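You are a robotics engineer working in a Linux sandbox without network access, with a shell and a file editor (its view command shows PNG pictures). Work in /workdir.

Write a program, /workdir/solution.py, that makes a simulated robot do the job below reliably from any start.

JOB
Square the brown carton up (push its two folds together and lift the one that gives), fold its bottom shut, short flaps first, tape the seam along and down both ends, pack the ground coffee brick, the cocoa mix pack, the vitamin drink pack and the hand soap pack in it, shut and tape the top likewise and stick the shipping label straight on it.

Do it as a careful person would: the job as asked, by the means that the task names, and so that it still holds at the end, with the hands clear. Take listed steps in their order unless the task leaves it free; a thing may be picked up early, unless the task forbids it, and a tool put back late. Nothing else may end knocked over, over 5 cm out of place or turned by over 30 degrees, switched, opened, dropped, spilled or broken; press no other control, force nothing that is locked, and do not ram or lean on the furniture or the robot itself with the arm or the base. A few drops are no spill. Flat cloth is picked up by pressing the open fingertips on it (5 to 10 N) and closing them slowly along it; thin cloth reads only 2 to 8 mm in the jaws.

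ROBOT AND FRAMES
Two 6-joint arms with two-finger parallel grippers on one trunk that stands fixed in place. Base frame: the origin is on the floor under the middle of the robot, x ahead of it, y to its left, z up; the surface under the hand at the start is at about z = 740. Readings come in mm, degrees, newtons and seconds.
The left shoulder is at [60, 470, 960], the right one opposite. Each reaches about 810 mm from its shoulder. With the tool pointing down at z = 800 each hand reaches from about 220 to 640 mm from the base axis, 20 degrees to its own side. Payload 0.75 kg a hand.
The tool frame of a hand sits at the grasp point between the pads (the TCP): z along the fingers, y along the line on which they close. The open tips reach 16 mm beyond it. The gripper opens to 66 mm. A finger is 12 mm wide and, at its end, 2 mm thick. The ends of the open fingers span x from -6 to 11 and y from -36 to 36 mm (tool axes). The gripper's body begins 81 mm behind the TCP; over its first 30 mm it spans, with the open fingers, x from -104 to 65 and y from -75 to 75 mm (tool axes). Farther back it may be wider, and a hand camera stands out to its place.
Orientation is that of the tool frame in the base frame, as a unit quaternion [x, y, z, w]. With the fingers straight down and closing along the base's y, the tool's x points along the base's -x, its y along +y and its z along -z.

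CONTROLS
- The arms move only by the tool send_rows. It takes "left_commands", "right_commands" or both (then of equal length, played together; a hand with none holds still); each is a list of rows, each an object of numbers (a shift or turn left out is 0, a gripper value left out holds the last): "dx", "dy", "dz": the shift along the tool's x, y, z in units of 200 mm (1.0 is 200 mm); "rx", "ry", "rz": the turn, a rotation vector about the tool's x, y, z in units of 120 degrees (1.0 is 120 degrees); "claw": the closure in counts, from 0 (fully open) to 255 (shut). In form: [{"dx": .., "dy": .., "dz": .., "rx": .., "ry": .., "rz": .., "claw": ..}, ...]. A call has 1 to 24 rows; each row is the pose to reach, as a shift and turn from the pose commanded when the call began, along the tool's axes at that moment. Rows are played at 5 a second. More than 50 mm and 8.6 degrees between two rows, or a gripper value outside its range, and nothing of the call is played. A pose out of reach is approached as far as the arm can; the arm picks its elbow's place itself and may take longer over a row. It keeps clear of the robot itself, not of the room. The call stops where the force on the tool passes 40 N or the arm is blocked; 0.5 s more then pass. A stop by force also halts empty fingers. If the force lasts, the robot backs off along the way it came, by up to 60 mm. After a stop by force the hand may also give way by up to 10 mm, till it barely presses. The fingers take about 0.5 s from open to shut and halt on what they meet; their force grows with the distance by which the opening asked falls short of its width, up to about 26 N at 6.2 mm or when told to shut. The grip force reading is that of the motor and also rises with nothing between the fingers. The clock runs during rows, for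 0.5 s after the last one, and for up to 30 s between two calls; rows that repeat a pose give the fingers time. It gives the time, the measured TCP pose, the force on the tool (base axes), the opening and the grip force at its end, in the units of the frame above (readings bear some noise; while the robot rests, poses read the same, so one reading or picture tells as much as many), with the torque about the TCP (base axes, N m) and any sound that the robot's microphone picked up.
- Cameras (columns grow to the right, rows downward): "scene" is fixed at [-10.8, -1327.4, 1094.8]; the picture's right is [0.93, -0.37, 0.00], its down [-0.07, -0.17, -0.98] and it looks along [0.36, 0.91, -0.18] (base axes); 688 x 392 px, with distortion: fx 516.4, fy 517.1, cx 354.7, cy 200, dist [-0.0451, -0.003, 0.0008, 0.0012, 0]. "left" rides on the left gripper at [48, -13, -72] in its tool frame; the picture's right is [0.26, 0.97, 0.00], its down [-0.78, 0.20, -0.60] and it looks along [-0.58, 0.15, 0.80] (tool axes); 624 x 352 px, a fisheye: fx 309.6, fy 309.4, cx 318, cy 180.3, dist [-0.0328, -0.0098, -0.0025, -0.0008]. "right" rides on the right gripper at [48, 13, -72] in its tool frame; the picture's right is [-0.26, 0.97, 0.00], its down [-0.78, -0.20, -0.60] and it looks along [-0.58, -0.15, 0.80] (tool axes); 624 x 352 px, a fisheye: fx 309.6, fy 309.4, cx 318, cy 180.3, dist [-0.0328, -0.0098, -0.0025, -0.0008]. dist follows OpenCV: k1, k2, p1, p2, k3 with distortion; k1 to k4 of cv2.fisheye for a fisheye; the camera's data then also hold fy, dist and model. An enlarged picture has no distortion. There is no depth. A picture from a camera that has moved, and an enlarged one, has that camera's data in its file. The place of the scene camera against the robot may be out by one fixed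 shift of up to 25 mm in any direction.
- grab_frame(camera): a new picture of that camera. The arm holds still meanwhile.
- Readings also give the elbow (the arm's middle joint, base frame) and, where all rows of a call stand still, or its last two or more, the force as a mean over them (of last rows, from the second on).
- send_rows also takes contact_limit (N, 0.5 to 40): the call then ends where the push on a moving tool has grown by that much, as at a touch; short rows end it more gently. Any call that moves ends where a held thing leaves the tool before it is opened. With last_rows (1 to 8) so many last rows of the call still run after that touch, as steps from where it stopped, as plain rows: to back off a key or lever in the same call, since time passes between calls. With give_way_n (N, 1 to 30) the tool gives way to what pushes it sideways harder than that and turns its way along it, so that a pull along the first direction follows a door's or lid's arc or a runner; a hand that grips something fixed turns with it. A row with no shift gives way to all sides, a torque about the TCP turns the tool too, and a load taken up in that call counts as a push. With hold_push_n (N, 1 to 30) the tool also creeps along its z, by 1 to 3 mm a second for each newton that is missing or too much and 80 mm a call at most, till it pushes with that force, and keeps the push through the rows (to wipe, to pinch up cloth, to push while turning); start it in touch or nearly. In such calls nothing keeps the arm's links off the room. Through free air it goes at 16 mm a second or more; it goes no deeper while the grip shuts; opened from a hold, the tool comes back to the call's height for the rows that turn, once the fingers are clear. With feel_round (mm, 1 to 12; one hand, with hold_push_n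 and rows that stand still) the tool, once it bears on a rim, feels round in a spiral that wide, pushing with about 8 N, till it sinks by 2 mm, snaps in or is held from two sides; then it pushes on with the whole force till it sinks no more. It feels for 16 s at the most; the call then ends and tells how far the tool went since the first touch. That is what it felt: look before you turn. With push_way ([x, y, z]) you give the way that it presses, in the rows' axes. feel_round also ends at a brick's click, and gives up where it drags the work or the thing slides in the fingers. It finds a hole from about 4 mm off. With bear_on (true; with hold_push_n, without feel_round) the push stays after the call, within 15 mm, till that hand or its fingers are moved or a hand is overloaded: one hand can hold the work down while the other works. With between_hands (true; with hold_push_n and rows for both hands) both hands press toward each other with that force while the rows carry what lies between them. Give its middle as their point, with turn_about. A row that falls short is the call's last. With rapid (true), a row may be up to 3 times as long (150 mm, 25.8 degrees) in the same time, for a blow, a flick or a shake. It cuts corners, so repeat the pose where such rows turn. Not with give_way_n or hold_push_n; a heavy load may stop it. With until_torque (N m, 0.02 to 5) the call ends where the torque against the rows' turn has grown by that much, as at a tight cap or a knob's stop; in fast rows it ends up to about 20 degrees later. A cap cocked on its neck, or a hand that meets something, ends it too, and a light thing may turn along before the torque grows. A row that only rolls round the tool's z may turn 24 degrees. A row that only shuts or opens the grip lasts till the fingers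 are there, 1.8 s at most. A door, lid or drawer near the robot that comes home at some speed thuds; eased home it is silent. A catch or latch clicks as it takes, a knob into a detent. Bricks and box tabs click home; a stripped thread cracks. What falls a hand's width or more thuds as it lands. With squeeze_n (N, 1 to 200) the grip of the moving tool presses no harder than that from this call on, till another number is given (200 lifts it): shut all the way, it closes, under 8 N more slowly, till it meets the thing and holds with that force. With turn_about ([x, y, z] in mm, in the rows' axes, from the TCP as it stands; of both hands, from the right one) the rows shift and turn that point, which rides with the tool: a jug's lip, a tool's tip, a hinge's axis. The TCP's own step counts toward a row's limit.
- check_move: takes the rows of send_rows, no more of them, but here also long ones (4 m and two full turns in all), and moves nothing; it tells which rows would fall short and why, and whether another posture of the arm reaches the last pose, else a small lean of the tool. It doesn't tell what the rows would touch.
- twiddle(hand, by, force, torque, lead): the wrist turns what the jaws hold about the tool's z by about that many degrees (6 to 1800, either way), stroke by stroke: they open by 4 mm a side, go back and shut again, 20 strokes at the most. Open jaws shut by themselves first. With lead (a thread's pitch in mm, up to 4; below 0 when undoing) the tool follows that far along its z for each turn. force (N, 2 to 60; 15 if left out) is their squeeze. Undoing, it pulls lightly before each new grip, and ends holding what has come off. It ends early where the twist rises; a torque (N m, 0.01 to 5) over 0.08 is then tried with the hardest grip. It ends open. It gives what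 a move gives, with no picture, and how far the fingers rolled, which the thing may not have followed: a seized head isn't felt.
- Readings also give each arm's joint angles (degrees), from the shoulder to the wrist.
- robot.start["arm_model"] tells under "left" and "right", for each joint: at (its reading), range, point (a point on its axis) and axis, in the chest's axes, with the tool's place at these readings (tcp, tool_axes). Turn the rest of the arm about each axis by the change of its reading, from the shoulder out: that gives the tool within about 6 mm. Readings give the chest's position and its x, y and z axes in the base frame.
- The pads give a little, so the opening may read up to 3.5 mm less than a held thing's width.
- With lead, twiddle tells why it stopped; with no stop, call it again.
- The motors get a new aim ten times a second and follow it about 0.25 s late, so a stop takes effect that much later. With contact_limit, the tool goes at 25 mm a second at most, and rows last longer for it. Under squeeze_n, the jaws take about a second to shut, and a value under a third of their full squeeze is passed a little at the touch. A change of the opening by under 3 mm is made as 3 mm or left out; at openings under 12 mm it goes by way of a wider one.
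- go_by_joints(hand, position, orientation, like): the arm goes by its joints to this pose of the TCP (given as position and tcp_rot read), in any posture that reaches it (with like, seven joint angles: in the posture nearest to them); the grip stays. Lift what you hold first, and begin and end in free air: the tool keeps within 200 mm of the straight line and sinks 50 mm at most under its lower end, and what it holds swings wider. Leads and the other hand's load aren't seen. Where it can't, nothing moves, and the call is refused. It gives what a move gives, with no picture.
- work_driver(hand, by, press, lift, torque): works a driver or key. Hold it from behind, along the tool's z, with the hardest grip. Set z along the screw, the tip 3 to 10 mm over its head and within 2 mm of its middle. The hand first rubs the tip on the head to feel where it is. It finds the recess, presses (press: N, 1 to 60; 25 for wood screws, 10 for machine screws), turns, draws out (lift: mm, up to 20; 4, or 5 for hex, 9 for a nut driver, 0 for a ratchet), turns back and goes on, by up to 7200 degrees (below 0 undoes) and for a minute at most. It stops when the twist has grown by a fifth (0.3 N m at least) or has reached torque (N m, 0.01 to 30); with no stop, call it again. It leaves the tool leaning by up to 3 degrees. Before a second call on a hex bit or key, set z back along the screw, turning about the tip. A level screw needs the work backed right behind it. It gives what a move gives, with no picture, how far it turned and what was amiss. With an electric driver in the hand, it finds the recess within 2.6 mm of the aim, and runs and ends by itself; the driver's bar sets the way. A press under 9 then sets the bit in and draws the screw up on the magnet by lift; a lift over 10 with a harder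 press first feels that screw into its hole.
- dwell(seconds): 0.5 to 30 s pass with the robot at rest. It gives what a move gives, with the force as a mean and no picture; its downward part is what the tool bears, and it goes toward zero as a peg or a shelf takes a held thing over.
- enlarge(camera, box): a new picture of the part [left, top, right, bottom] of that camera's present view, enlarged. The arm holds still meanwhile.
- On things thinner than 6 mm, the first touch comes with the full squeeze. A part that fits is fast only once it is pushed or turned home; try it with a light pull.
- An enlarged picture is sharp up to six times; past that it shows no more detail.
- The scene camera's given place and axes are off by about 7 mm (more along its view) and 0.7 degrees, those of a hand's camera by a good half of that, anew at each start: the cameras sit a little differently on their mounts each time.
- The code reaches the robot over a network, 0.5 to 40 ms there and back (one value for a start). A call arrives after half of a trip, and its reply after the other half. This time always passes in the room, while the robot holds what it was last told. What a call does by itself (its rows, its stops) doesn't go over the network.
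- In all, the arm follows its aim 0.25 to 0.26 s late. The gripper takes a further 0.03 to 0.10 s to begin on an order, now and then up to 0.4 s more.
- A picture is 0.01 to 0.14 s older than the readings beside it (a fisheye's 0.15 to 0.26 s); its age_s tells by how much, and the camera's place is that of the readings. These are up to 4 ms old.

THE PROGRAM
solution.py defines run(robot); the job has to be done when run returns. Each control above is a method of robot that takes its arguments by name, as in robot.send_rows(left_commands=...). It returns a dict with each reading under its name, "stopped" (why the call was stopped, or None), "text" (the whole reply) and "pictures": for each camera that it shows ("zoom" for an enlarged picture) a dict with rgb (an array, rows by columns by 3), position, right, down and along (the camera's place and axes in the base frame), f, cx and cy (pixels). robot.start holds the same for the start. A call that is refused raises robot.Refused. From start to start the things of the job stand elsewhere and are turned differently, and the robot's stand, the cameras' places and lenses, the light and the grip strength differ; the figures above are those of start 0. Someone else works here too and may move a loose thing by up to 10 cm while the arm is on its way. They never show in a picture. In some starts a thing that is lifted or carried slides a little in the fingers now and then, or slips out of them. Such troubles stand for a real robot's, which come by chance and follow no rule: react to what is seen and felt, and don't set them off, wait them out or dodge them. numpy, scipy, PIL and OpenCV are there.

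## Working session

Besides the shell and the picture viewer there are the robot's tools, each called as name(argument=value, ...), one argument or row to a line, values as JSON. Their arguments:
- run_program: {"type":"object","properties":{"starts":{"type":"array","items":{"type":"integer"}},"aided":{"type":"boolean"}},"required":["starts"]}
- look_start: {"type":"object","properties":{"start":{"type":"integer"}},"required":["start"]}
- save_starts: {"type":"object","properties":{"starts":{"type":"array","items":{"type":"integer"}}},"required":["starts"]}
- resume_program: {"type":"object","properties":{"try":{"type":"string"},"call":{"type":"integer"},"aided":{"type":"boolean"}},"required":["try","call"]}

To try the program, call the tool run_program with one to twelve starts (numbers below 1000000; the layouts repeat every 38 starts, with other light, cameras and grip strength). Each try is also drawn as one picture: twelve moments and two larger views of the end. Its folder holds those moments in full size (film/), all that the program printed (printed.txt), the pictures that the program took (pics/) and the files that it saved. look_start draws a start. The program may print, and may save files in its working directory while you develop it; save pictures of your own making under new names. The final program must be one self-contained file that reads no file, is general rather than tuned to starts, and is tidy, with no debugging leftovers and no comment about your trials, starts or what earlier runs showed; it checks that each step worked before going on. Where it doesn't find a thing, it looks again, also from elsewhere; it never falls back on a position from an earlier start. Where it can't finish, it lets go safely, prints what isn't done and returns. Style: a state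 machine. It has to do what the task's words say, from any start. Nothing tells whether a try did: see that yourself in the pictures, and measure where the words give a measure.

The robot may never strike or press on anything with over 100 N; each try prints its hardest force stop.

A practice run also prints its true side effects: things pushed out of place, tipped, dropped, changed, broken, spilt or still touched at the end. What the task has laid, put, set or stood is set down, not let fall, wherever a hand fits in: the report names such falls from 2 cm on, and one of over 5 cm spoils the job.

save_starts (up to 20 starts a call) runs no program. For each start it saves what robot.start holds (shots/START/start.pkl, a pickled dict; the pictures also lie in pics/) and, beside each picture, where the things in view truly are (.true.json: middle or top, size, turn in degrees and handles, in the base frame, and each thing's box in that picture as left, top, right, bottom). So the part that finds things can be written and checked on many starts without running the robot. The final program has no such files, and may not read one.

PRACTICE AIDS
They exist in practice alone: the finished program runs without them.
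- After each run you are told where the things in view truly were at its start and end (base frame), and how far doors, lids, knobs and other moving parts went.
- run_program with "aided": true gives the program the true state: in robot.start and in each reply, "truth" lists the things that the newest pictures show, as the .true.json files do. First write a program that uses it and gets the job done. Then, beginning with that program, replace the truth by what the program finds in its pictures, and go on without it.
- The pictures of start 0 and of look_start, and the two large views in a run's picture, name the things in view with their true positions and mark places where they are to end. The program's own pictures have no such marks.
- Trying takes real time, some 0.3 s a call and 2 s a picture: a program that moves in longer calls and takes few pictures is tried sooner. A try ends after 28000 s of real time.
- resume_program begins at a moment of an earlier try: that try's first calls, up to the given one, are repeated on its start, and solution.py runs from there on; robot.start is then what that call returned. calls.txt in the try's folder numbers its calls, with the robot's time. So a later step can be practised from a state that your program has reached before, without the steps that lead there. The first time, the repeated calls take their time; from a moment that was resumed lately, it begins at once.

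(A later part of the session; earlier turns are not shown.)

```bash
cd /workdir; cat src/i_job.py
```

```text
# ---------------------------------------------------------------------------------------------
# The state machine
# ---------------------------------------------------------------------------------------------

class State(Enum):
    LOOK_ROUND = auto()
    MAKE_ROOM = auto()
    SLIDE_CARTON = auto()
    SQUARE_UP = auto()
    CHECK_SQUARE = auto()
    STAND_UP = auto()
    SPREAD_FLAPS = auto()
    FOLD_SHORT_FLAPS = auto()
    FOLD_LONG_FLAPS = auto()
    FETCH_GUN = auto()
    TAPE_SEAM = auto()
    PUT_GUN_BACK = auto()
    CHECK_TAPE = auto()
    TURN_OVER = auto()
    CHECK_TURN = auto()
    CHECK_PACKS = auto()
    FETCH_PACK = auto()
    STOW_PACK = auto()
    CLEAR_WAY = auto()
    FETCH_LABEL = auto()
    STICK_LABEL = auto()
    PRESS_LABEL = auto()
    RECOVER = auto()
    GIVE_UP = auto()
    DONE = auto()


# Where the job is taken up again after trouble, if not in the state that had it.
FALLBACK = {State.SQUARE_UP: State.CHECK_SQUARE, State.STAND_UP: State.CHECK_SQUARE,
            State.FOLD_LONG_FLAPS: State.FOLD_SHORT_FLAPS, State.FETCH_GUN: State.PUT_GUN_BACK,
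            State.TAPE_SEAM: State.PUT_GUN_BACK, State.TURN_OVER: State.CHECK_TURN,
            State.FETCH_PACK: State.CHECK_PACKS, State.STOW_PACK: State.CHECK_PACKS, State.FETCH_LABEL: State.CLEAR_WAY}
FAULTS = Trouble, ValueError, LookupError, ArithmeticError
MOST_TROUBLES, MOST_VISITS, MOST_TAPE_PASSES = 5, 30, 4
END_UP = {"upturned": "bottom", "upright": "top"}


class Job(Worker):
    """Each state has a method of its name, which returns the next state."""

    def __init__(self, robot):
        super().__init__(robot)
        self.state = self.resume = State.LOOK_ROUND
        self.visits, self.troubles, self.passes = Counter(), Counter(), Counter()
        self.gun_place = None
        self.undone = ["squaring the carton up", "taping the bottom", *(f"packing the {pack.name}" for pack in self.packs),
                       "taping the top", "sticking the label on"]

    def run(self):
        while self.state is not State.DONE:
            self.visits[self.state] += 1
            try:
                if self.visits[self.state] > MOST_VISITS:
                    self.state = State.GIVE_UP
                self.state = self.step()
            except FAULTS as trouble:
                print(f"{self.state.name}: {trouble}")
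                if not isinstance(trouble, Trouble): import traceback; print(traceback.format_exc()) #DEV
                self.troubles[self.state] += 1
                if self.state is not State.RECOVER:
                    self.resume = FALLBACK.get(self.state, self.state)
                self.state = State.RECOVER if self.troubles[self.state] < MOST_TROUBLES else State.GIVE_UP
        print("Not done: " + ", ".join(self.undone) if self.undone else "The job is done.")

    def step(self):
        return getattr(self, self.state.name.lower())()

    def tick_off(self, task):
        self.undone = [other_task for other_task in self.undone if other_task != task]

    def note_gun_place(self):
        """The gun is to go back to where it lies now, in line with the jaws that take it."""
        self.gun_place = self.gun.frame() @ self.gun_grip(self.gun.frame()) @ inv(GUN_GRIP)

    def gun_in_place(self):
        return np.less(gap_between(self.gun.frame(), self.gun_place), (25, 12)).all()

    def recover(self):
        for side in (RIGHT, LEFT):
            self.free_hand(side)
        for side in SIDES:
            self.rig.wake(side)
        held = self.rig[LEFT].held
        if held and held.thing in self.packs:
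            self.set_down(held.thing, held.thing.frame())
        self.rest(*(side for side in SIDES if not self.rig[side].held))
        return self.resume

    def give_up(self):
        for side in (RIGHT, LEFT):
            with contextlib.suppress(*FAULTS):
                self.free_hand(side)
                held = self.rig[side].held
                if held and held.thing in self.things():
                    self.set_down(held.thing, self.gun_place if held.thing is self.gun else held.thing.frame())
                self.rest(side)
        return State.DONE

    def look_round(self):
        for side in SIDES:
            self.rig.wake(side)
        self.survey()
        self.note_gun_place()
        self.choose_spots()
        self.rest(RIGHT)
        return State.MAKE_ROOM

    def make_room(self):
        """Parks the packs that lie where the carton is to be worked on."""
        for pack in self.packs:
            if not pack.sure:
                self.locate(pack, LEFT)
        zones = self.work_zones()
        waiting = [pack for pack in self.packs if pack.moves < 1 and clearance(skin(pack.boxes(), 15), zones) < -6]
        if not waiting:
            self.rest(LEFT)
            return State.SLIDE_CARTON
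        pack, grip, spot = self.next_to_park(waiting) or (waiting[0], None, None)
        if grip is None:
            self.nudge(pack)
        elif self.take(pack, grip):
            self.set_down(pack, pack.frame(spot))
            pack.moves += 1
        return State.MAKE_ROOM

    def slide_carton(self):
        """Slides the flat carton to the squaring spot: one hand shifts it, two hands turn it."""
        carton = self.carton
        self.locate(carton, RIGHT)
        _, shifted, turned, goal = self.slide_plan()
        turn, far = wrap(turned.values[2] - carton.values[2]), norm(shifted.middle() - carton.middle()) > 30
        if abs(turn) < 1 and norm(goal.middle() - carton.middle()) < 12:
            return State.SQUARE_UP
        if abs(turn) < 1 or far:
            stages, points = [carton, shifted, goal if abs(turn) < 1 else shifted], {RIGHT: vec(10, 0, 8)}
        else:
            angles = np.linspace(0, np.clip(turn, -65, 65), 6)[1:]
            stages = [carton] + [carton.centred(shifted.middle(), carton.values[2] + angle) for angle in angles]
            points = turning_points(carton, stages[-1])
        self.drag({side: drag_ways(side, [at(stage.frame(), point) for stage in stages]) for side, point in points.items()}, 8)
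        carton.values = stages[-1].values
        self.rest(LEFT)
        return State.SLIDE_CARTON

    def square_up(self):
        carton = self.carton
        wall = 2 if carton.stance == "flat" else carton.values[Carton.WALL]
        self.meet_folds(wall, (0, -1, 1)[(self.visits[self.state] - 1) % 3])
        self.push_open(wall)
        self.lean_over()
        return State.CHECK_SQUARE

    def check_square(self):
        carton = self.carton
        spot = carton.values[:3] if carton.lies() else self.squaring_spot
        self.inspect(*(carton.moved(spot, stance, wall, [0] * 4)
                       for stance, wall in (("tube", 84), ("tube", 55), ("tube", 28), ("flat", 2))))
        if carton.stance == "flat":
            return State.SLIDE_CARTON
        if carton.lies() and carton.values[Carton.WALL] < 68:
            return State.SQUARE_UP
        self.tick_off("squaring the carton up")
        return State.STAND_UP if carton.lies() else State.SPREAD_FLAPS

    def stand_up(self):
        self.quarter_turn()
        return State.CHECK_SQUARE

    def spread_flaps(self):
        """Draws the standing carton to where it is to be packed or shut, and spreads its long flaps."""
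        self.inspect()
        packing = self.carton.stance == "upright" and not all(pack.packed() for pack in self.packs)
        self.spread_at(self.packing_spot if packing else self.closing_spot)
        self.rest(LEFT)
        return State.CHECK_PACKS if packing else State.FOLD_SHORT_FLAPS

    def fold_short_flaps(self):
        carton = self.carton
        self.inspect(*(carton.moved(carton.values[:3], flaps=(80, 80, left, 48)) for left in (-32, 48)
                       if carton.values[Carton.RIGHT_FLAP] > 0))
        for flap in (Carton.FAR, Carton.NEAR):
            if carton.values[flap] < 50:
                self.fold_short(flap)
                return State.FOLD_SHORT_FLAPS
        return State.FOLD_LONG_FLAPS

    def fold_long_flaps(self):
        carton = self.carton
        self.rest(RIGHT)
        shorts_free = carton.values[Carton.LEFT_FLAP] < 20
        if shorts_free:
            self.hold_shorts()
        self.fold_long(RIGHT)
        if shorts_free:
            self.withdraw([LEFT], 90, 15)
        self.fold_long(LEFT)
        self.leave_flap(LEFT)
        carton.values[Carton.LEFT_FLAP] = 50
        self.span_seam()
        self.leave_flap(RIGHT)
        return State.FETCH_GUN

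    def fetch_gun(self):
        self.inspect()
        self.locate(self.gun, RIGHT)
        if not self.gun_in_place():
            self.note_gun_place()
        self.take_gun()
        return State.TAPE_SEAM if self.rig[RIGHT].held else State.FETCH_GUN

    def tape_seam(self):
        self.passes[self.carton.stance] += 1
        self.tape_far_end()
        self.tape_near_end()
        self.rest(LEFT)
        return State.PUT_GUN_BACK

    def put_gun_back(self):
        if self.rig[RIGHT].held:
            self.rig[RIGHT].held.values[:] = 0
            self.set_down(self.gun, self.gun_place)
        self.locate(self.gun, RIGHT)
        if self.gun_in_place():
            return State.CHECK_TAPE
        self.take_gun()
        return State.PUT_GUN_BACK

    def check_tape(self):
        """Goes on if the tape is whole. If not, the seam is taped again."""
        carton = self.carton
        self.inspect(carton.moved(carton.values[:3], flaps=(80, 80, 48, 48)))
        if max(carton.values[Carton.LEFT_FLAP:]) < 75:
            return State.FOLD_LONG_FLAPS
        carton.values[Carton.FAR:] = 90
        gaps = self.tape_gaps()
        if not gaps:
            self.tick_off(f"taping the {END_UP[carton.stance]}")
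        elif self.passes[carton.stance] < MOST_TAPE_PASSES:
            print("The tape has a gap at the " + " and the ".join(gaps))
            self.rest(RIGHT)
            self.span_seam()
            return State.FETCH_GUN
        return State.TURN_OVER if carton.stance == "upturned" else State.CLEAR_WAY

    def turn_over(self):
        self.half_turn()
        self.rest(LEFT)
        return State.CHECK_TURN

    def check_turn(self):
        carton = self.carton
        self.inspect(*(carton.moved(carton.values[:3], stance, flaps=[angle] * 4)
                       for stance, angle in (("upright", 0), ("upturned", 90)) if stance != carton.stance))
        return State.SPREAD_FLAPS if carton.stance == "upright" else State.TURN_OVER

    def check_packs(self):
        self.inspect()
        self.look_inside()
        self.rest(RIGHT)
        for pack in self.packs:
            if pack.packed():
                self.tick_off(f"packing the {pack.name}")
        displaced = norm(self.carton.values[:2] - self.packing_spot[:2]) > 35
        return State.SPREAD_FLAPS if displaced or all(pack.packed() for pack in self.packs) else State.FETCH_PACK

    def fetch_pack(self):
        pack = next(pack for pack in self.packs if not pack.packed())
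        if not pack.sure:
            self.locate(pack, LEFT)
        grip = self.packing_grip(pack)
        if grip is None:
            self.nudge(pack)
            self.rest(LEFT)
            return State.CHECK_PACKS
        return State.STOW_PACK if self.take(pack, grip) else State.FETCH_PACK

    def stow_pack(self):
        self.inspect()
        self.rest(RIGHT)
        self.stow(self.rig[LEFT].held.thing)
        self.rest(LEFT)
        return State.CHECK_PACKS

    def clear_way(self):
        """Draws the carton aside if it stands in the left hand's way to the label."""
        carton = self.carton
        self.inspect()
        self.rest(RIGHT)
        self.locate(self.feeder, LEFT)
        spot = self.labelling_spot()
        if norm(spot - carton.values[:3]) < 1 or self.visits[self.state] > 3:
            return State.FETCH_LABEL
        self.rest(LEFT)
        self.drag({RIGHT: [[top_press(RIGHT, at(stage.mouth(), 2 * Z), 10) for stage in (carton, carton.moved(spot))]]}, 12)
        carton.values[:3] = spot
        return State.CLEAR_WAY

    def fetch_label(self):
        self.peel_label()
        return State.STICK_LABEL

    def stick_label(self):
        arm = self.rig[LEFT]
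        if not arm.held:
            return State.PRESS_LABEL
        self.approach(LEFT, [sticking_way(self.carton.label_place())], step=24)
        self.rig.settle(LEFT)
        for height in (230, 300):
            self.gaze(RIGHT, arm.held.landmarks(), [vec(x, y, height) for x in (0, 50, 100) for y in (-40, -90)])
            views = self.look(RIGHT)
            arm.held.values[:] = 0
            if self.measure(arm.held, views, (20, 12, 7, 4, 3)) > FITS:
                self.measure(self.carton, views, plain=0.15)
                self.lay_label()
                self.rest(LEFT)
                return State.PRESS_LABEL
        arm.held, self.feeder.has_label = None, True
        self.rest(LEFT)
        return State.CLEAR_WAY

    def press_label(self):
        """Presses the label on all over, and checks that it lies straight."""
        carton = self.carton
        self.dab_label([(along, across) for along in (38, 0, -38) for across in (-20, 20)], 8)
        self.withdraw([RIGHT], 0, 40)
        self.inspect()
        label = Label(carton.label_place())
        self.gaze(RIGHT, label.landmarks(), [vec(x, y, 260) for x in (0, -50, 50) for y in (-40, -90)])
        found = self.measure(label, self.look(RIGHT), (20, 12, 7, 4, 3)) > FITS
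        if found and np.less(gap_between(label.frame(), carton.label_place()), (15, 5)).all():
            self.tick_off("sticking the label on")
        self.rest(RIGHT)
        return State.DONE


def run(robot):
    Job(robot).run()
```

```bash
cd /workdir; cat src/h_skills.py
```

```text
# ---------------------------------------------------------------------------------------------
# Handling
# ---------------------------------------------------------------------------------------------

class Worker(Planner):
    """The pieces of handwork that the job is made of."""

    def withdraw(self, sides, back=25, up=30, step=15):
        """Takes hands off what they touch."""
        for side in sides:
            self.rig[side].exert()
        self.rig.move({side: reachable(side, shift(backed(self.rig[side].goal(), back), up * Z)) for side in sides}, step)

    def free_hand(self, side):
        """After trouble: takes a hand out of the work. It keeps only a pack, the gun or the label."""
        arm = self.rig[side]
        held = arm.held
        arm.exert()
        if held and arm.width < held.thing.grasp[0]:
            held.release()
        elif held and held.thing is self.carton:
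            self.rig.move({side: shift(arm.goal(), (TABLE - skin(held.boxes(), 500)[:, 2].min()) * Z)}, 10)
            held.release()
        if not arm.held:
            self.rig.grip(side, arm.width + 20, 3, squeeze_n=FULL_SQUEEZE)
        if clearance(skin(arm.boxes()), self.obstacles()[1:] + self.rig[other(side)].boxes()) < 40 or arm.goal()[2, 3] < TABLE + 80:
            self.withdraw([side], *((0, 110) if arm.held else (55, 30)), step=10)

    def drag(self, options, force):
        """Presses the shut fingers on something and slides it along, each hand by the handiest of its ways."""
        rig = self.rig
        ways = {side: self.approach(side, [[shift(way[0], 25 * Z)] + way for way in options[side]], SHUT)[1:]
                for side in options}
        rig.settle(*ways)
        rig.move({side: way[0] for side, way in ways.items()}, 9)
        for side in ways:
            rig[side].exert(-force * Z, EDGE)
        rig.stay(ways)
        rig.move({side: way[1:] for side, way in ways.items()}, 13)
        self.withdraw(ways, 0, 35)

    def nudge(self, pack):
        side, way = self.nudge_plan(pack)
        self.rest(other(side))
        self.drag({side: [way]}, 6)
        pack.values[:2] += (way[1] - way[0])[:2, 3]
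        pack.sure = False
        if side == RIGHT:
            self.rest(RIGHT)

    def take(self, thing, grip):
        """Picks a pack or the gun up. Returns False if it no longer lies where it was seen."""
        rig, side, last = self.rig, thing.hand, thing.values.copy()
        self.approach(side, [[backed(thing.frame() @ grip, 50), thing.frame() @ grip]], thing.opening)
        thing.sure = False
        if self.measure(thing, self.look(side), (14, 8, 4, 3)) < FITS or norm(thing.values - last) > 12:
            thing.values = last
            return False
        M = thing.frame() @ grip
        rig.move({side: backed(M, 27)}, 15)
        rig.settle(side)
        rig.move({side: M}, 9)
        miss = at(inv(rig[side].tool()), M[:3, 3]) * (1, 0, 1)
        rig.grip(side, SHUT, squeeze_n=thing.squeeze)
        if not rig[side].grasps(thing):
            raise Trouble(f"the {thing.name} is not in the jaws")
        rig[side].held = Held(thing, rig[side], pose(miss) @ inv(grip))
        rig.move({side: reachable(side, shift(M, thing.hover * Z))}, 10)
        return True

    def take_gun(self):
        """Picks the gun up. Jaws that are set askew turn it into line as they shut."""
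        grip = self.gun_grip(self.gun.frame())
        if self.take(self.gun, grip):
            held = self.rig[RIGHT].held
            held.taken = held.taken @ grip @ inv(GUN_GRIP)

    def check_hold(self):
        """Measures how far the pack in the left hand has slid."""
        held = self.rig[LEFT].held
        self.rig.settle(LEFT)
        if self.measure(held, self.look(LEFT), (12, 7, 4, 3)) < FITS:
            held.values[:] = 0

    def set_down(self, thing, M):
        """Lowers a thing in the hand till its frame is at M, and lets go of it."""
        rig, side = self.rig, thing.hand
        held = rig[side].held
        self.approach(side, [[reachable(side, shift(held.hand_for(M), thing.hover * Z)), held.hand_for(M)]], step=28)
        if thing in self.packs:
            self.check_hold()
        rig.move({side: shift(held.hand_for(M), 15 * Z)}, 15)
        rig.settle(side)
        rig.move({side: shift(held.hand_for(M), -Z)}, 6)
        held.release()
        rig.grip(side, thing.opening, 3, squeeze_n=FULL_SQUEEZE)
        self.withdraw([side], 50, 0)

    def meet_folds(self, wall, higher):
        """Brings the fingertips to the lying carton's two folds. At a flat one, the table tells the height."""
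        rig, carton = self.rig, self.carton

        def hands(gap, height=0.0):
            return {LEFT: shift(fixed_fold_stop(carton, wall, gap), height * Z),
                    RIGHT: shift(rising_fold_push(carton, wall, gap), height * Z)}

        for side in SIDES:
            later = [M for hand, M in squaring_ways(carton) if hand == side]
            self.approach(side, [[hands(16, 30)[side], hands(0)[side]] + later[1:]], SHUT)
        rig.move(hands(10, 7), 12)
        rig.settle(*SIDES)
        if carton.stance == "flat":
            for side in SIDES:
                rig[side].exert(-3 * Z, EDGE)
            rig.move({LEFT: hands(6)[LEFT], RIGHT: hands(6, -4.5)[RIGHT]}, 4)
            higher += rig[RIGHT].lag()[2] - 1.5
            rig[RIGHT].exert()
            rig.move({RIGHT: hands(5, higher)[RIGHT]}, 3)
            rig.settle(RIGHT, within=0.8, along=Z)
        rig.move({LEFT: hands(0)[LEFT], RIGHT: hands(0, higher)[RIGHT]}, 3)

    def push_open(self, first):
        """Pushes the folds together and lifts the one that gives, till the walls stand upright."""
        rig, carton = self.rig, self.carton

        def squeeze(wall, share=1.0):
            push = share * np.interp(wall, (7, 14, 25, 45, 90), (16, 13, 9, 5, 3)) * carton.frame()[:3, 0]
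            rig[LEFT].exert(push - np.interp(wall, (25, 62), (3, 0)) * Z, EDGE)
            rig[RIGHT].exert(-push - np.interp(wall, (45, 90), (0, 8)) * Z, EDGE)

        def apart():
            return norm(at(rig[LEFT].tool(), EDGE) - at(rig[RIGHT].tool(), EDGE))

        def go(*walls, step=7):
            rig.move({LEFT: [fixed_fold_stop(carton, wall) for wall in walls],
                      RIGHT: [rising_fold_push(carton, wall) for wall in walls]}, step)

        for share in (0.5, 1):
            squeeze(first, share)
            rig.stay(SIDES, 2)
        before = apart()
        for wall in (wall for wall in (7, 14, 25, 35, 45, 54, 62, 69, 75, 83, 90) if wall > first + 3):
            squeeze(wall)
            go(wall)
            if wall == 35 and first < 10 and apart() > before - 7:
                go(20, 4, step=12)
                raise Trouble("the carton did not open")
        carton.stance, carton.values[Carton.WALL] = "tube", 90

    def lean_over(self):
        """Leans the walls over as far as they go, so that they spring back to about square."""
        rig, carton = self.rig, self.carton
        rig[LEFT].exert()
        rig[RIGHT].exert(-10 * Z - 2 * carton.frame()[:3, 0], EDGE)
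        rig.move({LEFT: fixed_fold_stop(carton, 90, 35), RIGHT: rising_fold_push(carton, 96)}, 12)
        self.rest(LEFT)
        rig.move({RIGHT: [rising_fold_push(carton, wall) for wall in (105, 115, 125, 137)]}, 11)
        rig[RIGHT].exert(-4 * Z, EDGE)
        rig.move({RIGHT: [rising_fold_push(carton, wall) for wall in (125, 112, 100, 90)]}, 11)
        rig[RIGHT].exert()
        rig.move({RIGHT: [shift(rising_fold_push(carton, 85, gap), up * Z) for gap, up in ((3, 4), (14, 14), (30, 45))]}, 7)
        carton.values[Carton.WALL] = 84

    def pinch(self, poses):
        """Shuts the jaws on flaps, and moves the hands to where the flaps lie flat in the jaws."""
        self.rig.stay(poses, 2, dict.fromkeys(poses, SHUT), squeeze_n=FULL_SQUEEZE)
        self.rig.move(poses, 7)
        for side in poses:
            if not self.rig[side].grasps(self.carton):
                raise Trouble(f"the {side} hand has no flap in its jaws")

    def quarter_turn(self):
        """Lifts the lying tube by its upper bottom flap, and stands it on its top flaps."""
        rig, carton, arm = self.rig, self.carton, self.rig[RIGHT]
        standing = self.landing()
        self.rest(LEFT)
        for rise in (55, 125):
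            ways = [quarter_turn_way(carton, standing, lean, rise) for lean in (20, 10, 30)]
            outline = at(inv(ways[0][-1]), skin(standing.boxes(), 40))
            if min(clearance(at(M, outline), self.obstacles(carton)[2:], 30) for M in ways[0][5:-1]) > 20:
                break
        way = self.approach(RIGHT, ways, 50)
        end = way[-1]
        rig.move({RIGHT: way[1:3]}, 12)
        self.pinch({RIGHT: way[3]})
        carton.stance, carton.values = standing.stance, standing.values
        arm.held = Held(carton, arm, inv(end) @ carton.frame())
        rig.move({RIGHT: way[4]}, 12)
        rig.move({RIGHT: way[5:-1] + [shift(end, 45 * Z)]}, 24, 5)
        rig.settle(RIGHT)
        rig.move({RIGHT: [shift(end, 15 * Z), shift(end, 2 * Z)]}, 7)
        rig.grip(RIGHT, 44, 3)
        arm.held = None
        self.withdraw([RIGHT], 60, 0)

    def spread_at(self, spot):
        """Takes the standing carton by both long flaps, draws it to a spot, trues it up and spreads those flaps."""
        rig, carton = self.rig, self.carton
        stages = [carton.moved(carton.values[:3] + share * (spot - carton.values[:3])) for share in np.linspace(0, 1, 5)]
        if carton.stance == "upturned":
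            stages += [carton.moved(spot, wall=wall) for wall in (90 + 10 * np.sign(90 - carton.values[Carton.WALL]), 90)]
        ways = {}
        for side in SIDES:
            angle = min(carton.values[Carton.LONG_FLAP[side]], -14)
            ways[side] = [long_flap_pinch(carton, side)] + [long_flap_pinch(stage, side, angle) for stage in stages]
            ways[side] += [long_flap_pinch(stages[-1], side, spread) for spread in (-45, -60, -75, -55, -36)]
            self.approach(side, [[backed(ways[side][0], 50)] + ways[side]], 44)
        rig.settle(*SIDES)
        rig.move({side: way[0] for side, way in ways.items()}, 12)
        self.pinch({side: way[1] for side, way in ways.items()})
        rig.move({side: way[2:] for side, way in ways.items()}, 12)
        carton.values = np.r_[stages[-1].values[:Carton.LEFT_FLAP], -35, -35]
        rig.stay(SIDES, 3, dict.fromkeys(SIDES, 40))
        self.withdraw(SIDES, 55, 0)

    def fold_short(self, flap):
        """Bends a short flap inward in the jaws, then presses it well past level so that it stays low."""
        rig, carton, arm = self.rig, self.carton, self.rig[RIGHT]
        first = max(carton.values[flap], 8)
        start = short_flap_pinch(carton, flap, carton.values[flap])
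        bends = [short_flap_pinch(carton, flap, angle) for angle in np.linspace(first, 60, 4)]
        stages = np.array([(61, 58, 14), (61, 58, 14), (64, 57, 16), (68, 55, 20), (72, 51, 26), (76, 45, 33), (81, 37, 40),
                           (87, 28, 46), (94, 19, 50), (102, 13, 50), (110, 8, 50), (117, 6, 50), (124, 5, 50), (124, 5, 50)])
        presses = [short_flap_press(carton, flap, *stage) for stage in stages]
        leaves = [shift(short_flap_press(carton, flap, bend, 5, 50), up * Z) for bend, up in ((100, 10), (90, 105))]
        self.approach(RIGHT, [[backed(start, 45), start] + bends + presses], 60)
        rig.move({RIGHT: start}, 12)
        self.pinch({RIGHT: bends[0]})
        rig.move({RIGHT: bends[1:]}, 8)
        arm.exert(-3 * Z, END)
        rig.play({RIGHT: arm.follow(presses, arm.goal_q)}, {RIGHT: list(stages[:, 2])})
        arm.exert()
        rig.move({RIGHT: leaves}, 15)
        carton.values[flap] = 75

    def fold_long(self, side):
        """Pushes a long flap down from outside, and keeps it down."""
        rig, carton, flap = self.rig, self.carton, Carton.LONG_FLAP[side]
        outward = SIGN[side] * carton.mouth()[:3, 1]
        way = [long_flap_push(carton, side, angle) for angle in np.linspace(carton.values[flap] - 6, 90, 9)]
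        self.approach(side, [[shift(way[0], 30 * outward)] + way], SHUT)
        rig.move({side: way[:-3]}, 8)
        rig[side].exert(-4 * Z - 3 * outward, END)
        rig.move({side: way[-3:-1]}, 6)
        rig[side].exert(-9 * Z, END)
        rig.move({side: way[-1]}, 5)
        print("   lag", side, rig[side].lag().round()) #DEV
        if rig[side].lag()[2] > 14:
            raise Trouble(f"the {side} long flap does not go down")
        carton.values[flap] = 90

    def hold_shorts(self):
        rig, carton = self.rig, self.carton
        way = self.approach(LEFT, [short_flaps_hold(carton)], OPEN)
        rig.move({LEFT: way[1]}, 14)
        for force, M in ((4, way[2]), (8, way[3])):
            rig[LEFT].exert(-force * Z, END)
            rig.move({LEFT: M}, 6)
        carton.values[[Carton.FAR, Carton.NEAR]] = 95

    def span_seam(self):
        """The left hand holds both long flaps down."""
        rig, carton = self.rig, self.carton
        way = self.approach(LEFT, [[seam_span(carton, height) for height in (75, 55, 3)]], OPEN)
        rig.move({LEFT: way[1]}, 12)
        rig[LEFT].exert(-14 * Z, END)
        rig.move({LEFT: way[2]}, 7)
        print("   lag span", rig[LEFT].lag().round()) #DEV
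        if rig[LEFT].lag()[2] > 12:
            raise Trouble("the long flaps do not go down")
        carton.values[Carton.FAR:] = 90

    def leave_flap(self, side):
        self.rig[side].exert()
        aside = (15 if side == LEFT else -70) * self.carton.mouth()[:3, 1]
        self.rig.move({side: shift(self.rig[side].goal(), aside + 75 * Z)}, 14)

    def roll(self, push, *places, step=8):
        """Moves the gun's roller through places (along, height, tilt) while it presses (along, up)."""
        arm, mouth = self.rig[RIGHT], self.carton.mouth()
        arm.exert(mouth[:3, :3] @ vec(push[0], 0, push[1]), arm.held.in_tool()[:3, 3])
        self.rig.move({RIGHT: [arm.held.hand_for(gun_at(self.carton, *place)) for place in places]}, step, 3)

    def aim_gun(self, place):
        """The gun pivots in the jaws. The left camera shows how far the roller is off the seam by that."""
        rig, held = self.rig, self.rig[RIGHT].held
        across = np.arange(-80.0, 81)
        band = np.stack(np.meshgrid(np.arange(-16, 5, 4), [-9], across, indexing="ij"), -1).reshape(6, -1, 3)
        for _ in range(5):
            self.roll((0, 0), place, step=10)
            rig.settle(RIGHT, within=3)
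            view = self.look(LEFT)[0]
            profile = sample(view.tint("tape"), view.project(at(held.frame(), band))).mean(0)
            match = np.convolve(profile, np.repeat((-1, 1, -1), (8, 48, 8)) / 48, "same")
            aside = across[match.argmax()] if match.max() > 0.3 else 0
            print("   aim", aside) #DEV
            held.values[4] += math.degrees(aside / norm(GUN_GRIP[:3, 3]))
            if match.max() > 0.5 and abs(aside) < 6:
                return
        raise Trouble("the gun's roller is not to be seen")

    def tape_far_end(self):
        """Draws the tape up the far wall and onto the flaps, which the left hand holds down."""
        rig, carton, held = self.rig, self.carton, self.rig[RIGHT].held
        twin = carton.changed(carton.values)
        self.measure(twin, self.look(LEFT), (20, 12, 7, 4, 3), plain=0.5)
        carton.values[:3] = twin.values[:3]
        held.values[4] = -8
        self.approach(RIGHT, [[held.hand_for(gun_at(carton, *place)) for place in TAPE_WAY]], step=24)
        self.aim_gun(TAPE_WAY[0])
        self.roll((0, 0), *TAPE_WAY[1:3], step=15)
        rig.settle(RIGHT, within=3)
        self.roll((-4, 0), (114, -48, 85), (94, -48, 94), step=6)
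        self.roll((-4, 1), (94, -8, 94), step=5)
        self.roll((-2, 1), (112, 8, 86), TAPE_WAY[3], step=6)
        self.aim_gun((104, 36, 82))
        self.land_gun(103, 82)
        self.roll((-1, -4), (102, 11, 82), (65, 10, 81), step=6)
        self.note_roller_on_top()

    def note_roller_on_top(self):
        """The gun creeps along the jaws. Where its roller bears on the flaps, the hand's height tells how far."""
        held = self.rig[RIGHT].held
        held.taken = held.taken @ pose((at(inv(self.carton.mouth()), held.frame()[:3, 3])[2] - ROLLER) * X)

    def land_gun(self, along, tilt):
        """Lowers the roller in steps till it bears on the flaps."""
        arm = self.rig[RIGHT]
        free = arm.lag()[2]
        for height in range(30, 5, -6):
            self.roll((0, 0), (along, height, tilt))
            if arm.lag()[2] > free + 4:
                return self.note_roller_on_top()

    def tape_near_end(self):
        """The left hand steps aside. The roller goes over the near edge, presses it, and goes down the wall."""
        rig, carton = self.rig, self.carton
        self.withdraw([LEFT], 25, 25)
        way = self.approach(LEFT, [[side_hold(carton, 30), side_hold(carton, 3)]], SHUT)
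        rig[LEFT].exert(-14 * Z, END)
        rig.move({LEFT: way[1]}, 7)
        lowest = at(carton.mouth(), (-125, 0, -50))
        tilt = np.clip(math.degrees(math.atan2(PLATFORM[1] - lowest[2], lowest[0] - PLATFORM[0])), 27, 40)
        self.roll((-1, -4), (0, 9, 77), (-112, 9, 68), step=10)
        self.roll((-1, -2), (-128, 9, 66), step=4)
        self.roll((0, 0), (-142, 6, 62), (-140, -5, 42), step=7)
        self.roll((4, 0), (-121, -5, 40), step=6)
        self.roll((0, 0), (-138, -5, 40), (-138, -11, tilt), step=8)
        self.roll((6, 0), (-118, -11, tilt), step=6)
        self.roll((6, -1), (-118, -46, tilt), step=4)
        self.roll((4, 0), (-124, -50, 58), step=5)
        self.roll((0, 0), (-140, -35, 58), (-150, 80, 50), step=15)
        self.withdraw([LEFT], 40, 30)

    def half_turn(self):
        """Both hands press on the long walls, lift the carton, roll it over and set it on its taped bottom."""
        rig, carton = self.rig, self.carton
        spot = self.turning_spot()
        turned = carton.moved(spot, "upright", 180 - carton.values[Carton.WALL], [0] * 4)
        ways = {side: half_turn_way(carton, side)[:4] + half_turn_way(carton.moved(spot), side)[3:] for side in SIDES}

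        def go(first, last, step):
            rig.move({side: way[first:last] for side, way in ways.items()}, step, 4.5)

        for side in SIDES:
            self.approach(side, [ways[side]], OPEN)
        go(1, 2, 10)
        rig.settle(*SIDES)
        for side in SIDES:
            rig[side].exert(-10 * SIGN[side] * carton.mouth()[:3, 1], TIP)
        go(2, 3, 2)
        go(3, -3, 10)
        go(-3, -2, 6)
        carton.stance, carton.values = turned.stance, turned.values
        for side in SIDES:
            rig[side].exert()
        go(-2, None, 10)

    def stow(self, pack):
        """Lowers the pack in the left hand into the carton, and lets go of it close over the floor."""
        rig, arm = self.rig, self.rig[LEFT]
        held = arm.held
        self.approach(LEFT, [packing_way(self.carton, pack, inv(held.in_tool()))], step=28)
        self.check_hold()
        way = packing_way(self.carton, pack, inv(held.in_tool()))
        rig.move({LEFT: way[1]}, 14)
        rig.settle(LEFT)
        rig.move({LEFT: way[2:]}, 9)
        held.release()
        pack.floor = TABLE + Carton.FLOOR
        rig.grip(LEFT, pack.size[1] + 7, 3, squeeze_n=FULL_SQUEEZE)
        rig.move({LEFT: [backed(way[-1], 25)] + way[1::-1]}, 14)

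    def peel_label(self):
        rig, arm, feeder = self.rig, self.rig[LEFT], self.feeder
        way = self.approach(LEFT, [peeling_way(feeder)], 40)
        rig.move({LEFT: way[1]}, 9)
        rig.settle(LEFT)
        rig.move({LEFT: way[2]}, 6)
        miss = at(inv(arm.tool()), way[2][:3, 3]) * (1, 0, 1)
        rig.grip(LEFT, SHUT, 3, squeeze_n=FULL_SQUEEZE)
        rig.move({LEFT: way[3:]}, 7)
        feeder.has_label = False
        arm.held = Held(Label(feeder.label_place(), (14, 6)), arm, pose(miss) @ inv(label_hand(np.eye(4), -40, 0, 0)))

    def lay_label(self):
        """Lays the label down. The right hand holds it while the finger under it is drawn out."""
        rig, arm, place = self.rig, self.rig[LEFT], self.carton.label_place()
        arm.held.values *= (1, 0, 1, 0, 1, 0)
        way = [arm.held.hand_for(M @ inv(label_hand(np.eye(4), -40, 0, 0))) for M in sticking_way(place)]
        rig.move({LEFT: way[0]}, 10)
        rig.settle(LEFT)
        rig.move({LEFT: way[1:-1]}, 8)
        rig.settle(LEFT)
        rig.move({LEFT: way[-1]}, 4)
        arm.held = None
        self.dab_label([(30, 0)], 10)
        leaves = [shift(way[-1], place[:3, :3] @ vec(along, 0, up)) for along, up in ((-2, 7), (-30, 9), (-50, 25), (-70, 70))]
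        rig.move({LEFT: leaves[0]}, 3, openings={LEFT: 14})
        rig.move({LEFT: leaves[1]}, 4)
        rig.move({LEFT: leaves[2:]}, 10)

    def dab_label(self, points, force):
        """The right hand presses on points of the label, one after the other, and stays on the last."""
        rig, place = self.rig, self.carton.label_place()
        presses = [label_press(place, *point) for point in points]
        if not rig[RIGHT].forces:
            self.approach(RIGHT, [[shift(presses[0], 30 * Z)] + presses], SHUT)
        for M in presses:
            rig[RIGHT].exert()
            rig.move({RIGHT: [shift(rig[RIGHT].goal(), 16 * Z), shift(M, 16 * Z), M]}, 12)
            rig[RIGHT].exert(-force * Z, EDGE)
            rig.stay([RIGHT], 2)
```

```bash
cd /workdir; cat src/e_ways.py src/f_job.py
```

```text
# ---------------------------------------------------------------------------------------------
# The poses of the hands for each piece of work
# ---------------------------------------------------------------------------------------------

END = vec(0, 0, 16)         # the end of the shut fingers, in the tool's frame
EDGE = vec(8.5, 0, 16)      # its edge on the camera's side


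def toward_shoulder(side, point):
    return unit((SHOULDER[side] - point) * (1, 1, 0))


def reachable(side, M):
    """M, or, if the arm would be stretched there, a pose that is nearer to the shoulder."""
    return shift(M, max(0, reach(side, M) - 585) * 1.1 * toward_shoulder(side, M[:3, 3]))


def pack_grip(pack, flip, lean, offset):
    """A hand's pose on a pack, in the pack's frame. With a lean above zero the housing hangs low."""
    return pose(R=rot(Z, flip)) @ pose((offset, 0, pack.size[2] - 3), leant(-X, lean, X))


def top_press(side, point, lean, azimuth=0):
    """The shut fingers press on a level face, leant toward their shoulder with the camera's side down."""
    home = rot(Z, azimuth) @ toward_shoulder(side, point)
    return placed(point, leant(home, lean, home), EDGE)


def drag_ways(side, points):
    return [[top_press(side, point, lean, azimuth) for point in points]
            for lean, azimuth in ((16, 0), (32, 0), (25, 40), (25, -40))]


def turning_points(first, last):
    """Where the hands press to turn the flat carton, in its frame: the left near its rim, the right beside it."""
    across = rot(Z, -first.values[2] - wrap(last.values[2] - first.values[2]) / 2) @ Y
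    left = vec(Carton.WIDTH / 2, 0, 8) + across / (np.abs(across[:2]) / (150, 98)).max()
    return {LEFT: left, RIGHT: left - 190 * across}


def fixed_fold_stop(carton, wall, gap=0):
    """The left fingers at the fold that stays on the table; they lean out of the rising wall's way."""
    lean, height = (np.interp(wall, (45, 62, 75, 90), values) for values in ((20, 27, 35, 44), (3, 5, 14, 28)))
    along = -Carton.LENGTH / 2 - gap + np.interp(wall, (62, 90), (0, -4))
    return carton.frame() @ placed(vec(along, 0, height), leant(-X, lean, X), EDGE)


def rising_fold_push(carton, wall, gap=0):
    """The right fingers in the fold that gives; toward the end they lean over it."""
    s, c = sincos(wall)
    point = vec(Carton.LENGTH / 2 + Carton.WIDTH * c + gap, 0,
                Carton.BOARD + Carton.WIDTH * s - np.interp(wall, (2, 25), (2.3, 3)))
    return carton.frame() @ placed(point, leant(X, np.interp(wall, (35, 62, 75, 90), (19, 3, -12, -22)), -X), EDGE)


def flap_pinch(carton, flap, angle, jaws, point, R):
    """A hand's pose on a flap at an angle, with the jaws set for a flap at another; point and R are in the flap's frame."""
    return pose(at(carton.flap(flap, angle), point), carton.flap(flap, jaws)[:3, :3] @ R)


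def quarter_turn_way(carton, standing, lean, rise):
    """The right hand comes to the lying tube's upper bottom flap, lifts it by rise and stands it up.

    The tube's long side stays level, so that its weight does not twist it in the jaws.
    """
    straight, bent = (flap_pinch(carton, Carton.LEFT_FLAP, angle, -20, 54 * Z, leant(-X, lean, -X)) for angle in (0, -20))
    end = standing.flap(Carton.RIGHT_FLAP, 1) @ inv(carton.flap(Carton.LEFT_FLAP, -20)) @ bent
    grip, corners = inv(standing.frame()) @ end, at(inv(end), skin(standing.boxes(), 500))
    lying = bent @ inv(grip)
    spin, tip = wrap(standing.values[2] - yaw_of(lying)), math.degrees(math.atan2(lying[2, 1], lying[2, 2]))
    way = [shift(backed(straight, 48), 8 * Z), backed(straight, 30), straight, bent]
    for t in np.linspace(0, 1, 11):
        M = pose(bent[:3, 3] + t * (end - bent)[:3, 3], rot(Z, yaw_of(lying) + t * spin) @ rot(X, (1 - t) * tip) @ grip[:3, :3])
        way.append(shift(M, (TABLE + rise - at(M, corners)[:, 2].min()) * Z))
    return way + [end]


def long_flap_pinch(carton, side, angle=None):
    """The hand pinches its long flap. It leans outward, to leave room for the other hand."""
    flap = Carton.LONG_FLAP[side]
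    angle = carton.values[flap] if angle is None else angle
    return flap_pinch(carton, flap, angle, min(angle, -14), 58 * Z, leant(X, 20, X) if side == LEFT else leant(X, 5, -X))


def short_flap_pinch(carton, flap, angle):
    left = X if flap == Carton.FAR else -X
    return flap_pinch(carton, flap, angle, max(angle, 8), 18 * left + 67 * Z, leant(-left, 16, -left))


def short_flap_press(carton, flap, angle, lean, opening):
    """The outer finger's pad lies on a short flap."""
    left = X if flap == Carton.FAR else -X
    fingertip = END + opening / 2 * Y * (-1 if flap == Carton.FAR else 1)
    place = at(carton.flap(flap, angle), 16 * left + 52 * Z)
    return placed(place, carton.flap(flap, lean)[:3, :3] @ leant(-left, 16, -left), fingertip)


def short_flaps_hold(carton):
    """The open left hand comes down on both short flaps: a fingertip on the far one, a finger's back on the near."""
    R = rot(X, -15) @ leant(-X, 30, -Y)
    fingertip = END + 34 * Y * np.sign(R[0, 1])
    return [carton.mouth() @ placed(vec(a, 36, z), R, fingertip) for a, z in ((58, 85), (58, 45), (54, 15), (47, -2))]


def long_flap_push(carton, side, angle):
    """The shut fingers push a long flap from outside."""
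    R, along = (rot(Y, -15) @ leant(Y, 40, -Y), 45) if side == LEFT else (leant(-Y, 45, Y), 35)
    return placed(at(carton.flap(Carton.LONG_FLAP[side], angle), (along, -5, 58)), carton.mouth()[:3, :3] @ R, END)


def seam_span(carton, height):
    """The open left hand has a fingertip on each long flap."""
    return carton.mouth() @ placed(vec(-62, 0, height), rot(Z, -20) @ leant(-X, 38, -X), END)


def side_hold(carton, height):
    """The left hand presses on its long flap, out of the tape gun's way."""
    return carton.mouth() @ placed(vec(20, 52, height), leant(Y, 40, -Y), END)


GUN_GRIP = pose((-182, 34, -10), leant(-X, 30, X))
ROLLER = 13     # how high the roller's middle is over the carton's mouth while it rolls on the flaps
TAPE_WAY = ((135, 32, 80), (145, 5, 85), (145, -48, 85), (120, 35, 82), (0, 13, 77), (-130, 13, 66), (-125, -50, 36))


def gun_at(carton, along, height, tilt):
    """The gun's pose with its roller on the seam's line and its handle raised by tilt from the near side."""
    return carton.mouth() @ pose((along, 0, height), rot(Y, tilt) @ rot(X, 90))


def half_turn_way(carton, side):
    """An open hand's fingertips come to a long wall, roll the carton over close above the table, and leave.

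    Only the pads hold by friction, so the fingers stay nearly level.
    """
    outward, above, below = SIGN[side] * Y, 67, 112

    def clamp(roll, lift, gap=0):
        s, c = sincos(roll)
        height = 114 * s + max(below * c, -above * c) + lift
        tip = outward * (Carton.WIDTH / 2 + Carton.BOARD + gap + 1.5 * abs(c))
        axis = pose(height * Z, rot(Y, roll + (0 if side == LEFT else 20)))
        return carton.frame() @ axis @ placed(tip, leant(outward, 90 - 10 * c, Z), TIP)

    return [clamp(0, 30, 30), clamp(0, 0, 6), clamp(0, 0)] + [clamp(roll, 30) for roll in range(0, 181, 20)] + \
        [clamp(180, 2), clamp(180, 5, 15), clamp(180, 50, 45)]


def packing_way(carton, pack, grip):
    """The left hand's poses that bring a pack in over the left flap, and to its quarter of the floor.

    The hand leans toward the carton's middle, where there is room for it, and the pack with it.
    """
    end, row = pack.quarter
    turn = rot(Z, 0 if grip[0, 0] * end > 0 else 180)

    def hand(aside, height, roll):
        edge = vec(0, -row * pack.size[1] / 2, 0)
        place = vec(end * 50, aside, Carton.FLOOR + height) + edge
        return carton.frame() @ pose(place, rot(X, row * roll)) @ pose(-edge, turn) @ grip

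    return [hand(20 + row * 15, 185, 6), hand(row * 18, 95, 12), hand(row * 36, 30, 18), hand(row * 38, 7, 18)]


def label_hand(place, along, height, pitch):
    """The left fingertips on the label's end, at (along, height) in the frame of a label that lies flat."""
    return place @ placed(vec(along, 0, height), rot(Y, pitch) @ aim(X, -Y), TIP)


def peeling_way(feeder):
    """The jaws come nearly level over the label's free end, and draw it off upward."""
    return [label_hand(feeder.label_place(), *stage)
            for stage in ((-85, 14, 15), (-67, 6, 15), (-40, 0, 15), (-43, 14, 20), (-55, 50, 24), (-65, 115, 24))]


def sticking_way(place):
    """The label's hanging end touches first, and the rest of it is laid down toward the hand."""
    return [label_hand(place, along, height, 24) for along, height in ((-12, 90), (-14, 58), (-24, 38), (-33, 20), (-39, 5))]


def label_press(place, along, across):
    return top_press(RIGHT, at(place, (along, across, 0)), 14, 25)


# ---------------------------------------------------------------------------------------------
# What the robot knows of its workplace, and how it looks about
# ---------------------------------------------------------------------------------------------

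# Joint angles (left, right) from which the hands' cameras look over the table, with well varied wrists.
SURVEY = (((14, 10, 110, 46, 37, 152), (49, 36, 64, 8, 73, 136)),
          ((52, 35, 67, -8, 71, 103), (-11, 9, 111, 36, 55, 132)),
          ((43, 41, 59, 29, 96, -8), (-38, 27, 99, 50, 107, 11)),
          ((2, -16, 147, 71, 57, -27), (42, 7, 109, 37, 50, 17)),
          ((74, 34, 81, -67, 93, -102), (47, 19, 104, -58, 92, -82)),
          ((65, 17, 97, -53, 23, -106), (37, -33, 160, -86, 37, -17)),
          ((17, 37, 65, 64, 102, 57), (36, 30, 73, 37, 82, 0)),
          ((15, 5, 85, 0, 85, 15), (-8, 0, 85, 0, 80, -8)))
FITS = 0.45     # the share of a silhouette that has to lie on edges
REST = vec(12, 0, 88, 0, 88, 12)
PLATFORM = 182, 835     # the front and top of what the arms are mounted on
FURNITURE = [box(np.eye(4), (-400, 1500), (-1500, 1500), (TABLE - 200, TABLE)),
             box(np.eye(4), (-400, PLATFORM[0]), (-700, 700), (775, PLATFORM[1]))]


class Workplace:
    """The things on the table, and the means to get about between them and to measure them."""

    def __init__(self, robot):
        self.rig = Rig(robot)
        self.carton, self.gun, self.feeder = Carton(), Gun(), Feeder()
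        self.packs = [Pack("ground coffee brick", "yellow", (100, 52, 40), (1, -1)),
                      Pack("cocoa mix pack", "purple", (95, 52, 36), (-1, 1)),
                      Pack("vitamin drink pack", "orange", (85, 45, 30), (1, 1)),
                      Pack("hand soap pack", "green", (70, 45, 30), (-1, -1))]
        self.near_edge = self.left_edge = None
        self.leaflet, self.seen = [], set()

    def things(self):
        return [self.carton, self.gun, self.feeder] + [pack for pack in self.packs if not pack.packed()]

    def obstacles(self, *ignored):
        ignored += tuple(arm.held.thing for arm in self.rig.arms.values() if arm.held)
        return FURNITURE + self.leaflet + [b for thing in self.things() if thing in self.seen and thing not in ignored
                                           for b in thing.boxes()]

    def approach(self, side, ways, opening=None, step=36):
        """Travels to the beginning of the handiest of some ways, and returns that way."""
        hand, options = skin(hand_boxes(np.eye(4), SHUT), 40), []
        for way in ways:
            if found := self.rig[side].posture_for(way):
                room = min(clearance(at(M, hand), FURNITURE[1:], 15) for M in way)
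                options.append((found[0] + 10 * (15 - room), found[1], way))
        trouble = Trouble(f"the {side} arm cannot reach {ways[0][-1][:3, 3].round() if ways else 'its work'}")
        for _, q, way in sorted(options, key=lambda option: option[0])[:4]:
            try:
                self.rig.travel(side, q, self.obstacles(), opening, step)
                return way
            except Stopped:
                raise
            except Trouble as failure:
                trouble = failure
        raise trouble

    def rest(self, *sides):
        for side in sides:
            if np.abs(self.rig[side].goal_q - REST).max() > 1:
                self.rig.travel(side, REST, self.obstacles())

    def gaze(self, side, points, offsets):
        """Brings a hand's camera to one of the offsets from some points, with as many of them in view as can be."""
        arm, mount = self.rig[side], nominal_mount(side)
        body, obstacles = skin(arm.body(OPEN), 40), self.obstacles() + self.rig[other(side)].boxes()
        fingers, options = finger_boxes(inv(mount), OPEN, 4), []
        for offset, roll, tilt in itertools.product(offsets, range(0, 360, 30), (-14, -4)):
            camera = pose(points.mean(0) + offset, aim(-offset, rot(Z, roll) @ X) @ rot(X, tilt))
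            local, M = at(inv(camera), points), camera @ inv(mount)
            shown = (np.abs(np.arctan2(local[:, :2], local[:, 2:])) < (0.9, 0.55)).all(1) & ~hidden(0 * Z, local, fingers)
            if reach(side, M) < 575 and clearance(at(M, body), obstacles, 30) > 25 and arm.posture_for([M]):
                options.append((shown.mean(), M))
        most = max((share for share, _ in options), default=0)
        self.approach(side, [[M] for share, M in options if share > most - 0.1], OPEN)

    def look(self, *sides):
        self.rig.call("dwell", seconds=0.5)
        return [View(self.rig.picture(side), self.rig, side) for side in sides]

    def measure(self, thing, views, radii=(12, 7, 4, 3), **options):
        """Fits a thing to the views. Returns the share of its silhouette that lies on their edges."""
        screens = [b for o in self.things() if o.name != thing.name and o in self.seen for b in o.boxes()]
        on_edges, in_view = fit(views, [thing], radii, screens, **options).get(thing, (0, 0))
        self.support = on_edges, in_view #DEV
        return on_edges / max(in_view, 25)

    def measure_carton(self, carton, views):
        """Fits the carton to the views, and once more if a flap turns out to stand at quite another angle."""
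        share = self.measure(carton, views, (30, 20, 12, 7, 4, 3), plain=0.15)
        if not carton.lies() and not carton.shut():
            values = scanned_flaps(carton, views)
            if (values != carton.values).any():
                carton.values = values
                share = self.measure(carton, views, plain=0.15)
        return share

    def locate(self, thing, side):
        """Looks for a thing that lies on the table: where it was last seen, then from higher up and round about."""
        last, middle = thing.values.copy(), thing.middle()
        height = 300 if thing is self.carton else 220
        for aside, more in ((0 * X, 0), (0 * X, 110), (110 * Y, 60), (-110 * Y, 60), (-110 * X, 60), (110 * X, 60)):
            target = middle + aside
            home = toward_shoulder(side, target)
            self.gaze(side, thing.landmarks() + aside, [(height + more) * unit(Z + slant * home) for slant in (0.15, 0.5, 0.9)])
            views = self.look(side)
            match = find(thing, views, area_round(target, 340 if thing is self.carton else 260), self.backdrop())
            if abs(wrap(thing.values[2] - last[2])) > 90 and thing.period == 180:
                thing.values = thing.reversed().values
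            if match > 0.4 and self.measure(thing, views) > FITS:
                self.seen.add(thing)
                thing.sure = True
                return
            thing.values = last.copy()
        raise Trouble(f"the {thing.name} is not to be seen")

    def inspect(self, *guesses):
        """Measures the opened carton's place and folds from two sides. Guesses are other shapes that it may have."""
        carton, results = self.carton, []
        home = toward_shoulder(RIGHT, carton.mouth()[:3, 3])
        for distance, slants, enough in ((390, (0.7, 0.5), 0.5), (450, (0.3, 0.5, 1), 0.42)):
            views = []
            for asides in ((20, 35), (-20, -35)):
                self.gaze(RIGHT, carton.landmarks(), [distance * unit(Z + slant * rot(Z, aside) @ home)
                                                      for aside in asides for slant in slants])
                views += self.look(RIGHT)
            for moved in (False, True):
                for shape in (carton, *guesses):
                    twin = shape.changed(search(shape, views) if moved else shape.values)
                    share = self.measure_carton(twin, views)
                    results.append((share - 0.05 * (shape is not carton), twin))
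                share, twin = max(results, key=lambda result: result[0])
                if share > (enough if moved else 0.6):
                    carton.values, carton.stance = twin.values, twin.stance
                    self.share = share #DEV
                    return
        raise Trouble("the carton is not to be seen as it should be")

    def tape_gaps(self):
        """The stretches of the tape's track on which the right camera finds a gap, also from a second side."""
        carton, gaps = self.carton, []
        far, near = ([(end, 0, z) for z in (-10, -27, -43)] for end in (114, -114))
        stretches = {"far end": (far, ((80, 120), [-190], (40, 90, 140)), ((60, 110), [-120], (170, 220))),
                     "near end": (near, ((-90, -140), [-170], (90, 140, 190)), ((-80, -130), (-40, 40), (200, 250))),
                     "seam": ([(along, 0, 2) for along in range(-99, 100, 18)],
                              ((-60, 0), (-100, -160), [300]), ((-150, 120), (0, -60), [260]))}
        for name, (track, *viewpoints) in stretches.items():
            mouth, shown = carton.mouth(), np.zeros(len(track), bool)
            face = np.concatenate([at(mouth, np.add(track, (0, aside, 0))) for aside in (-55, 0, 55)])
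            for offsets in viewpoints:
                self.gaze(RIGHT, face, [mouth[:3, :3] @ offset for offset in itertools.product(*offsets)])
                views, twin = self.look(RIGHT), carton.changed(carton.values)
                self.measure(twin, views, plain=0.15)
                shown |= tape_shows(views[0], at(twin.mouth(), track), mouth[:3, 1])
                if shown.all():
                    break
            else:
                gaps.append(name)
        return gaps

    def look_inside(self):
        """Notes which packs show on the open carton's floor."""
        carton = self.carton
        floor = at(carton.frame(), list(itertools.product(range(-100, 101, 5), range(-65, 66, 5), [40])))
        self.gaze(RIGHT, floor[::13], [vec(x, y, 320) for x in (0, -30) for y in (0, -30)])
        view = self.look(RIGHT)[0]
        pixels = view.project(floor[view.sees(floor, carton.boxes())])
        print("   inside", np.round([25 * sample(view.tint(pack.tint), pixels).sum() / pack.size[0] / pack.size[1] for pack in self.packs], 1)) #DEV
        for pack in (pack for pack in self.packs if not pack.sure):
            inside = 25 * sample(view.tint(pack.tint), pixels).sum() > 0.2 * pack.size[0] * pack.size[1]
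            pack.floor = TABLE + Carton.FLOOR * inside

    def backdrop(self):
        return self.leaflet + [box(pose((740, 0, TABLE)), (0, 500), span(2000), span(100))]

    def learn_colours(self, views, carton=None):
        for arm in self.rig.arms.values():
            arm.card = card_chroma([view for view in views if view.arm is arm], carton)
        for view in views:
            view.tints.clear()

    def survey(self):
        """Finds everything, and learns the errors of the arms and cameras from how the views agree."""
        rig, carton, views = self.rig, self.carton, []
        for postures in SURVEY:
            rig.swing({side: [vec(*q)] for side, q in zip(SIDES, postures)})
            views += self.look(*SIDES)
        self.learn_colours(views)
        if find(carton, views, WHOLE_TABLE) < 0.3:
            raise Trouble("the carton is not to be seen")
        fit(views, [carton], (40, 30, 20, 12, 7, 4), calibrate=True)
        self.learn_colours(views, carton)
        carton.values = max((carton, carton.reversed()), key=lambda twin: slit_darkness(twin, views)).values
        self.near_edge, self.left_edge, self.leaflet = table_limits(views)
        self.seen, taken = {carton}, self.backdrop()
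        for thing in self.things()[1:]:
            if find(thing, views, WHOLE_TABLE, taken) > 0.25:
                self.seen.add(thing)
                taken += grown(thing.boxes(), 15)
        self.feeder.values[2] = wrap(self.feeder.values[2], 180)
        fit(views, [thing for thing in self.things() if thing in self.seen - {self.gun}], (12, 8, 5, 3, 3), calibrate=True)
        for thing in self.things():
            side = RIGHT if thing is self.gun else LEFT
            thing.sure = thing in self.seen
            if not thing.sure:
                thing.values[:2] = SHOULDER[side][:2] + (400, -200 if side == LEFT else -100)
            if not thing.sure or thing is self.gun:
                self.locate(thing, side)
```

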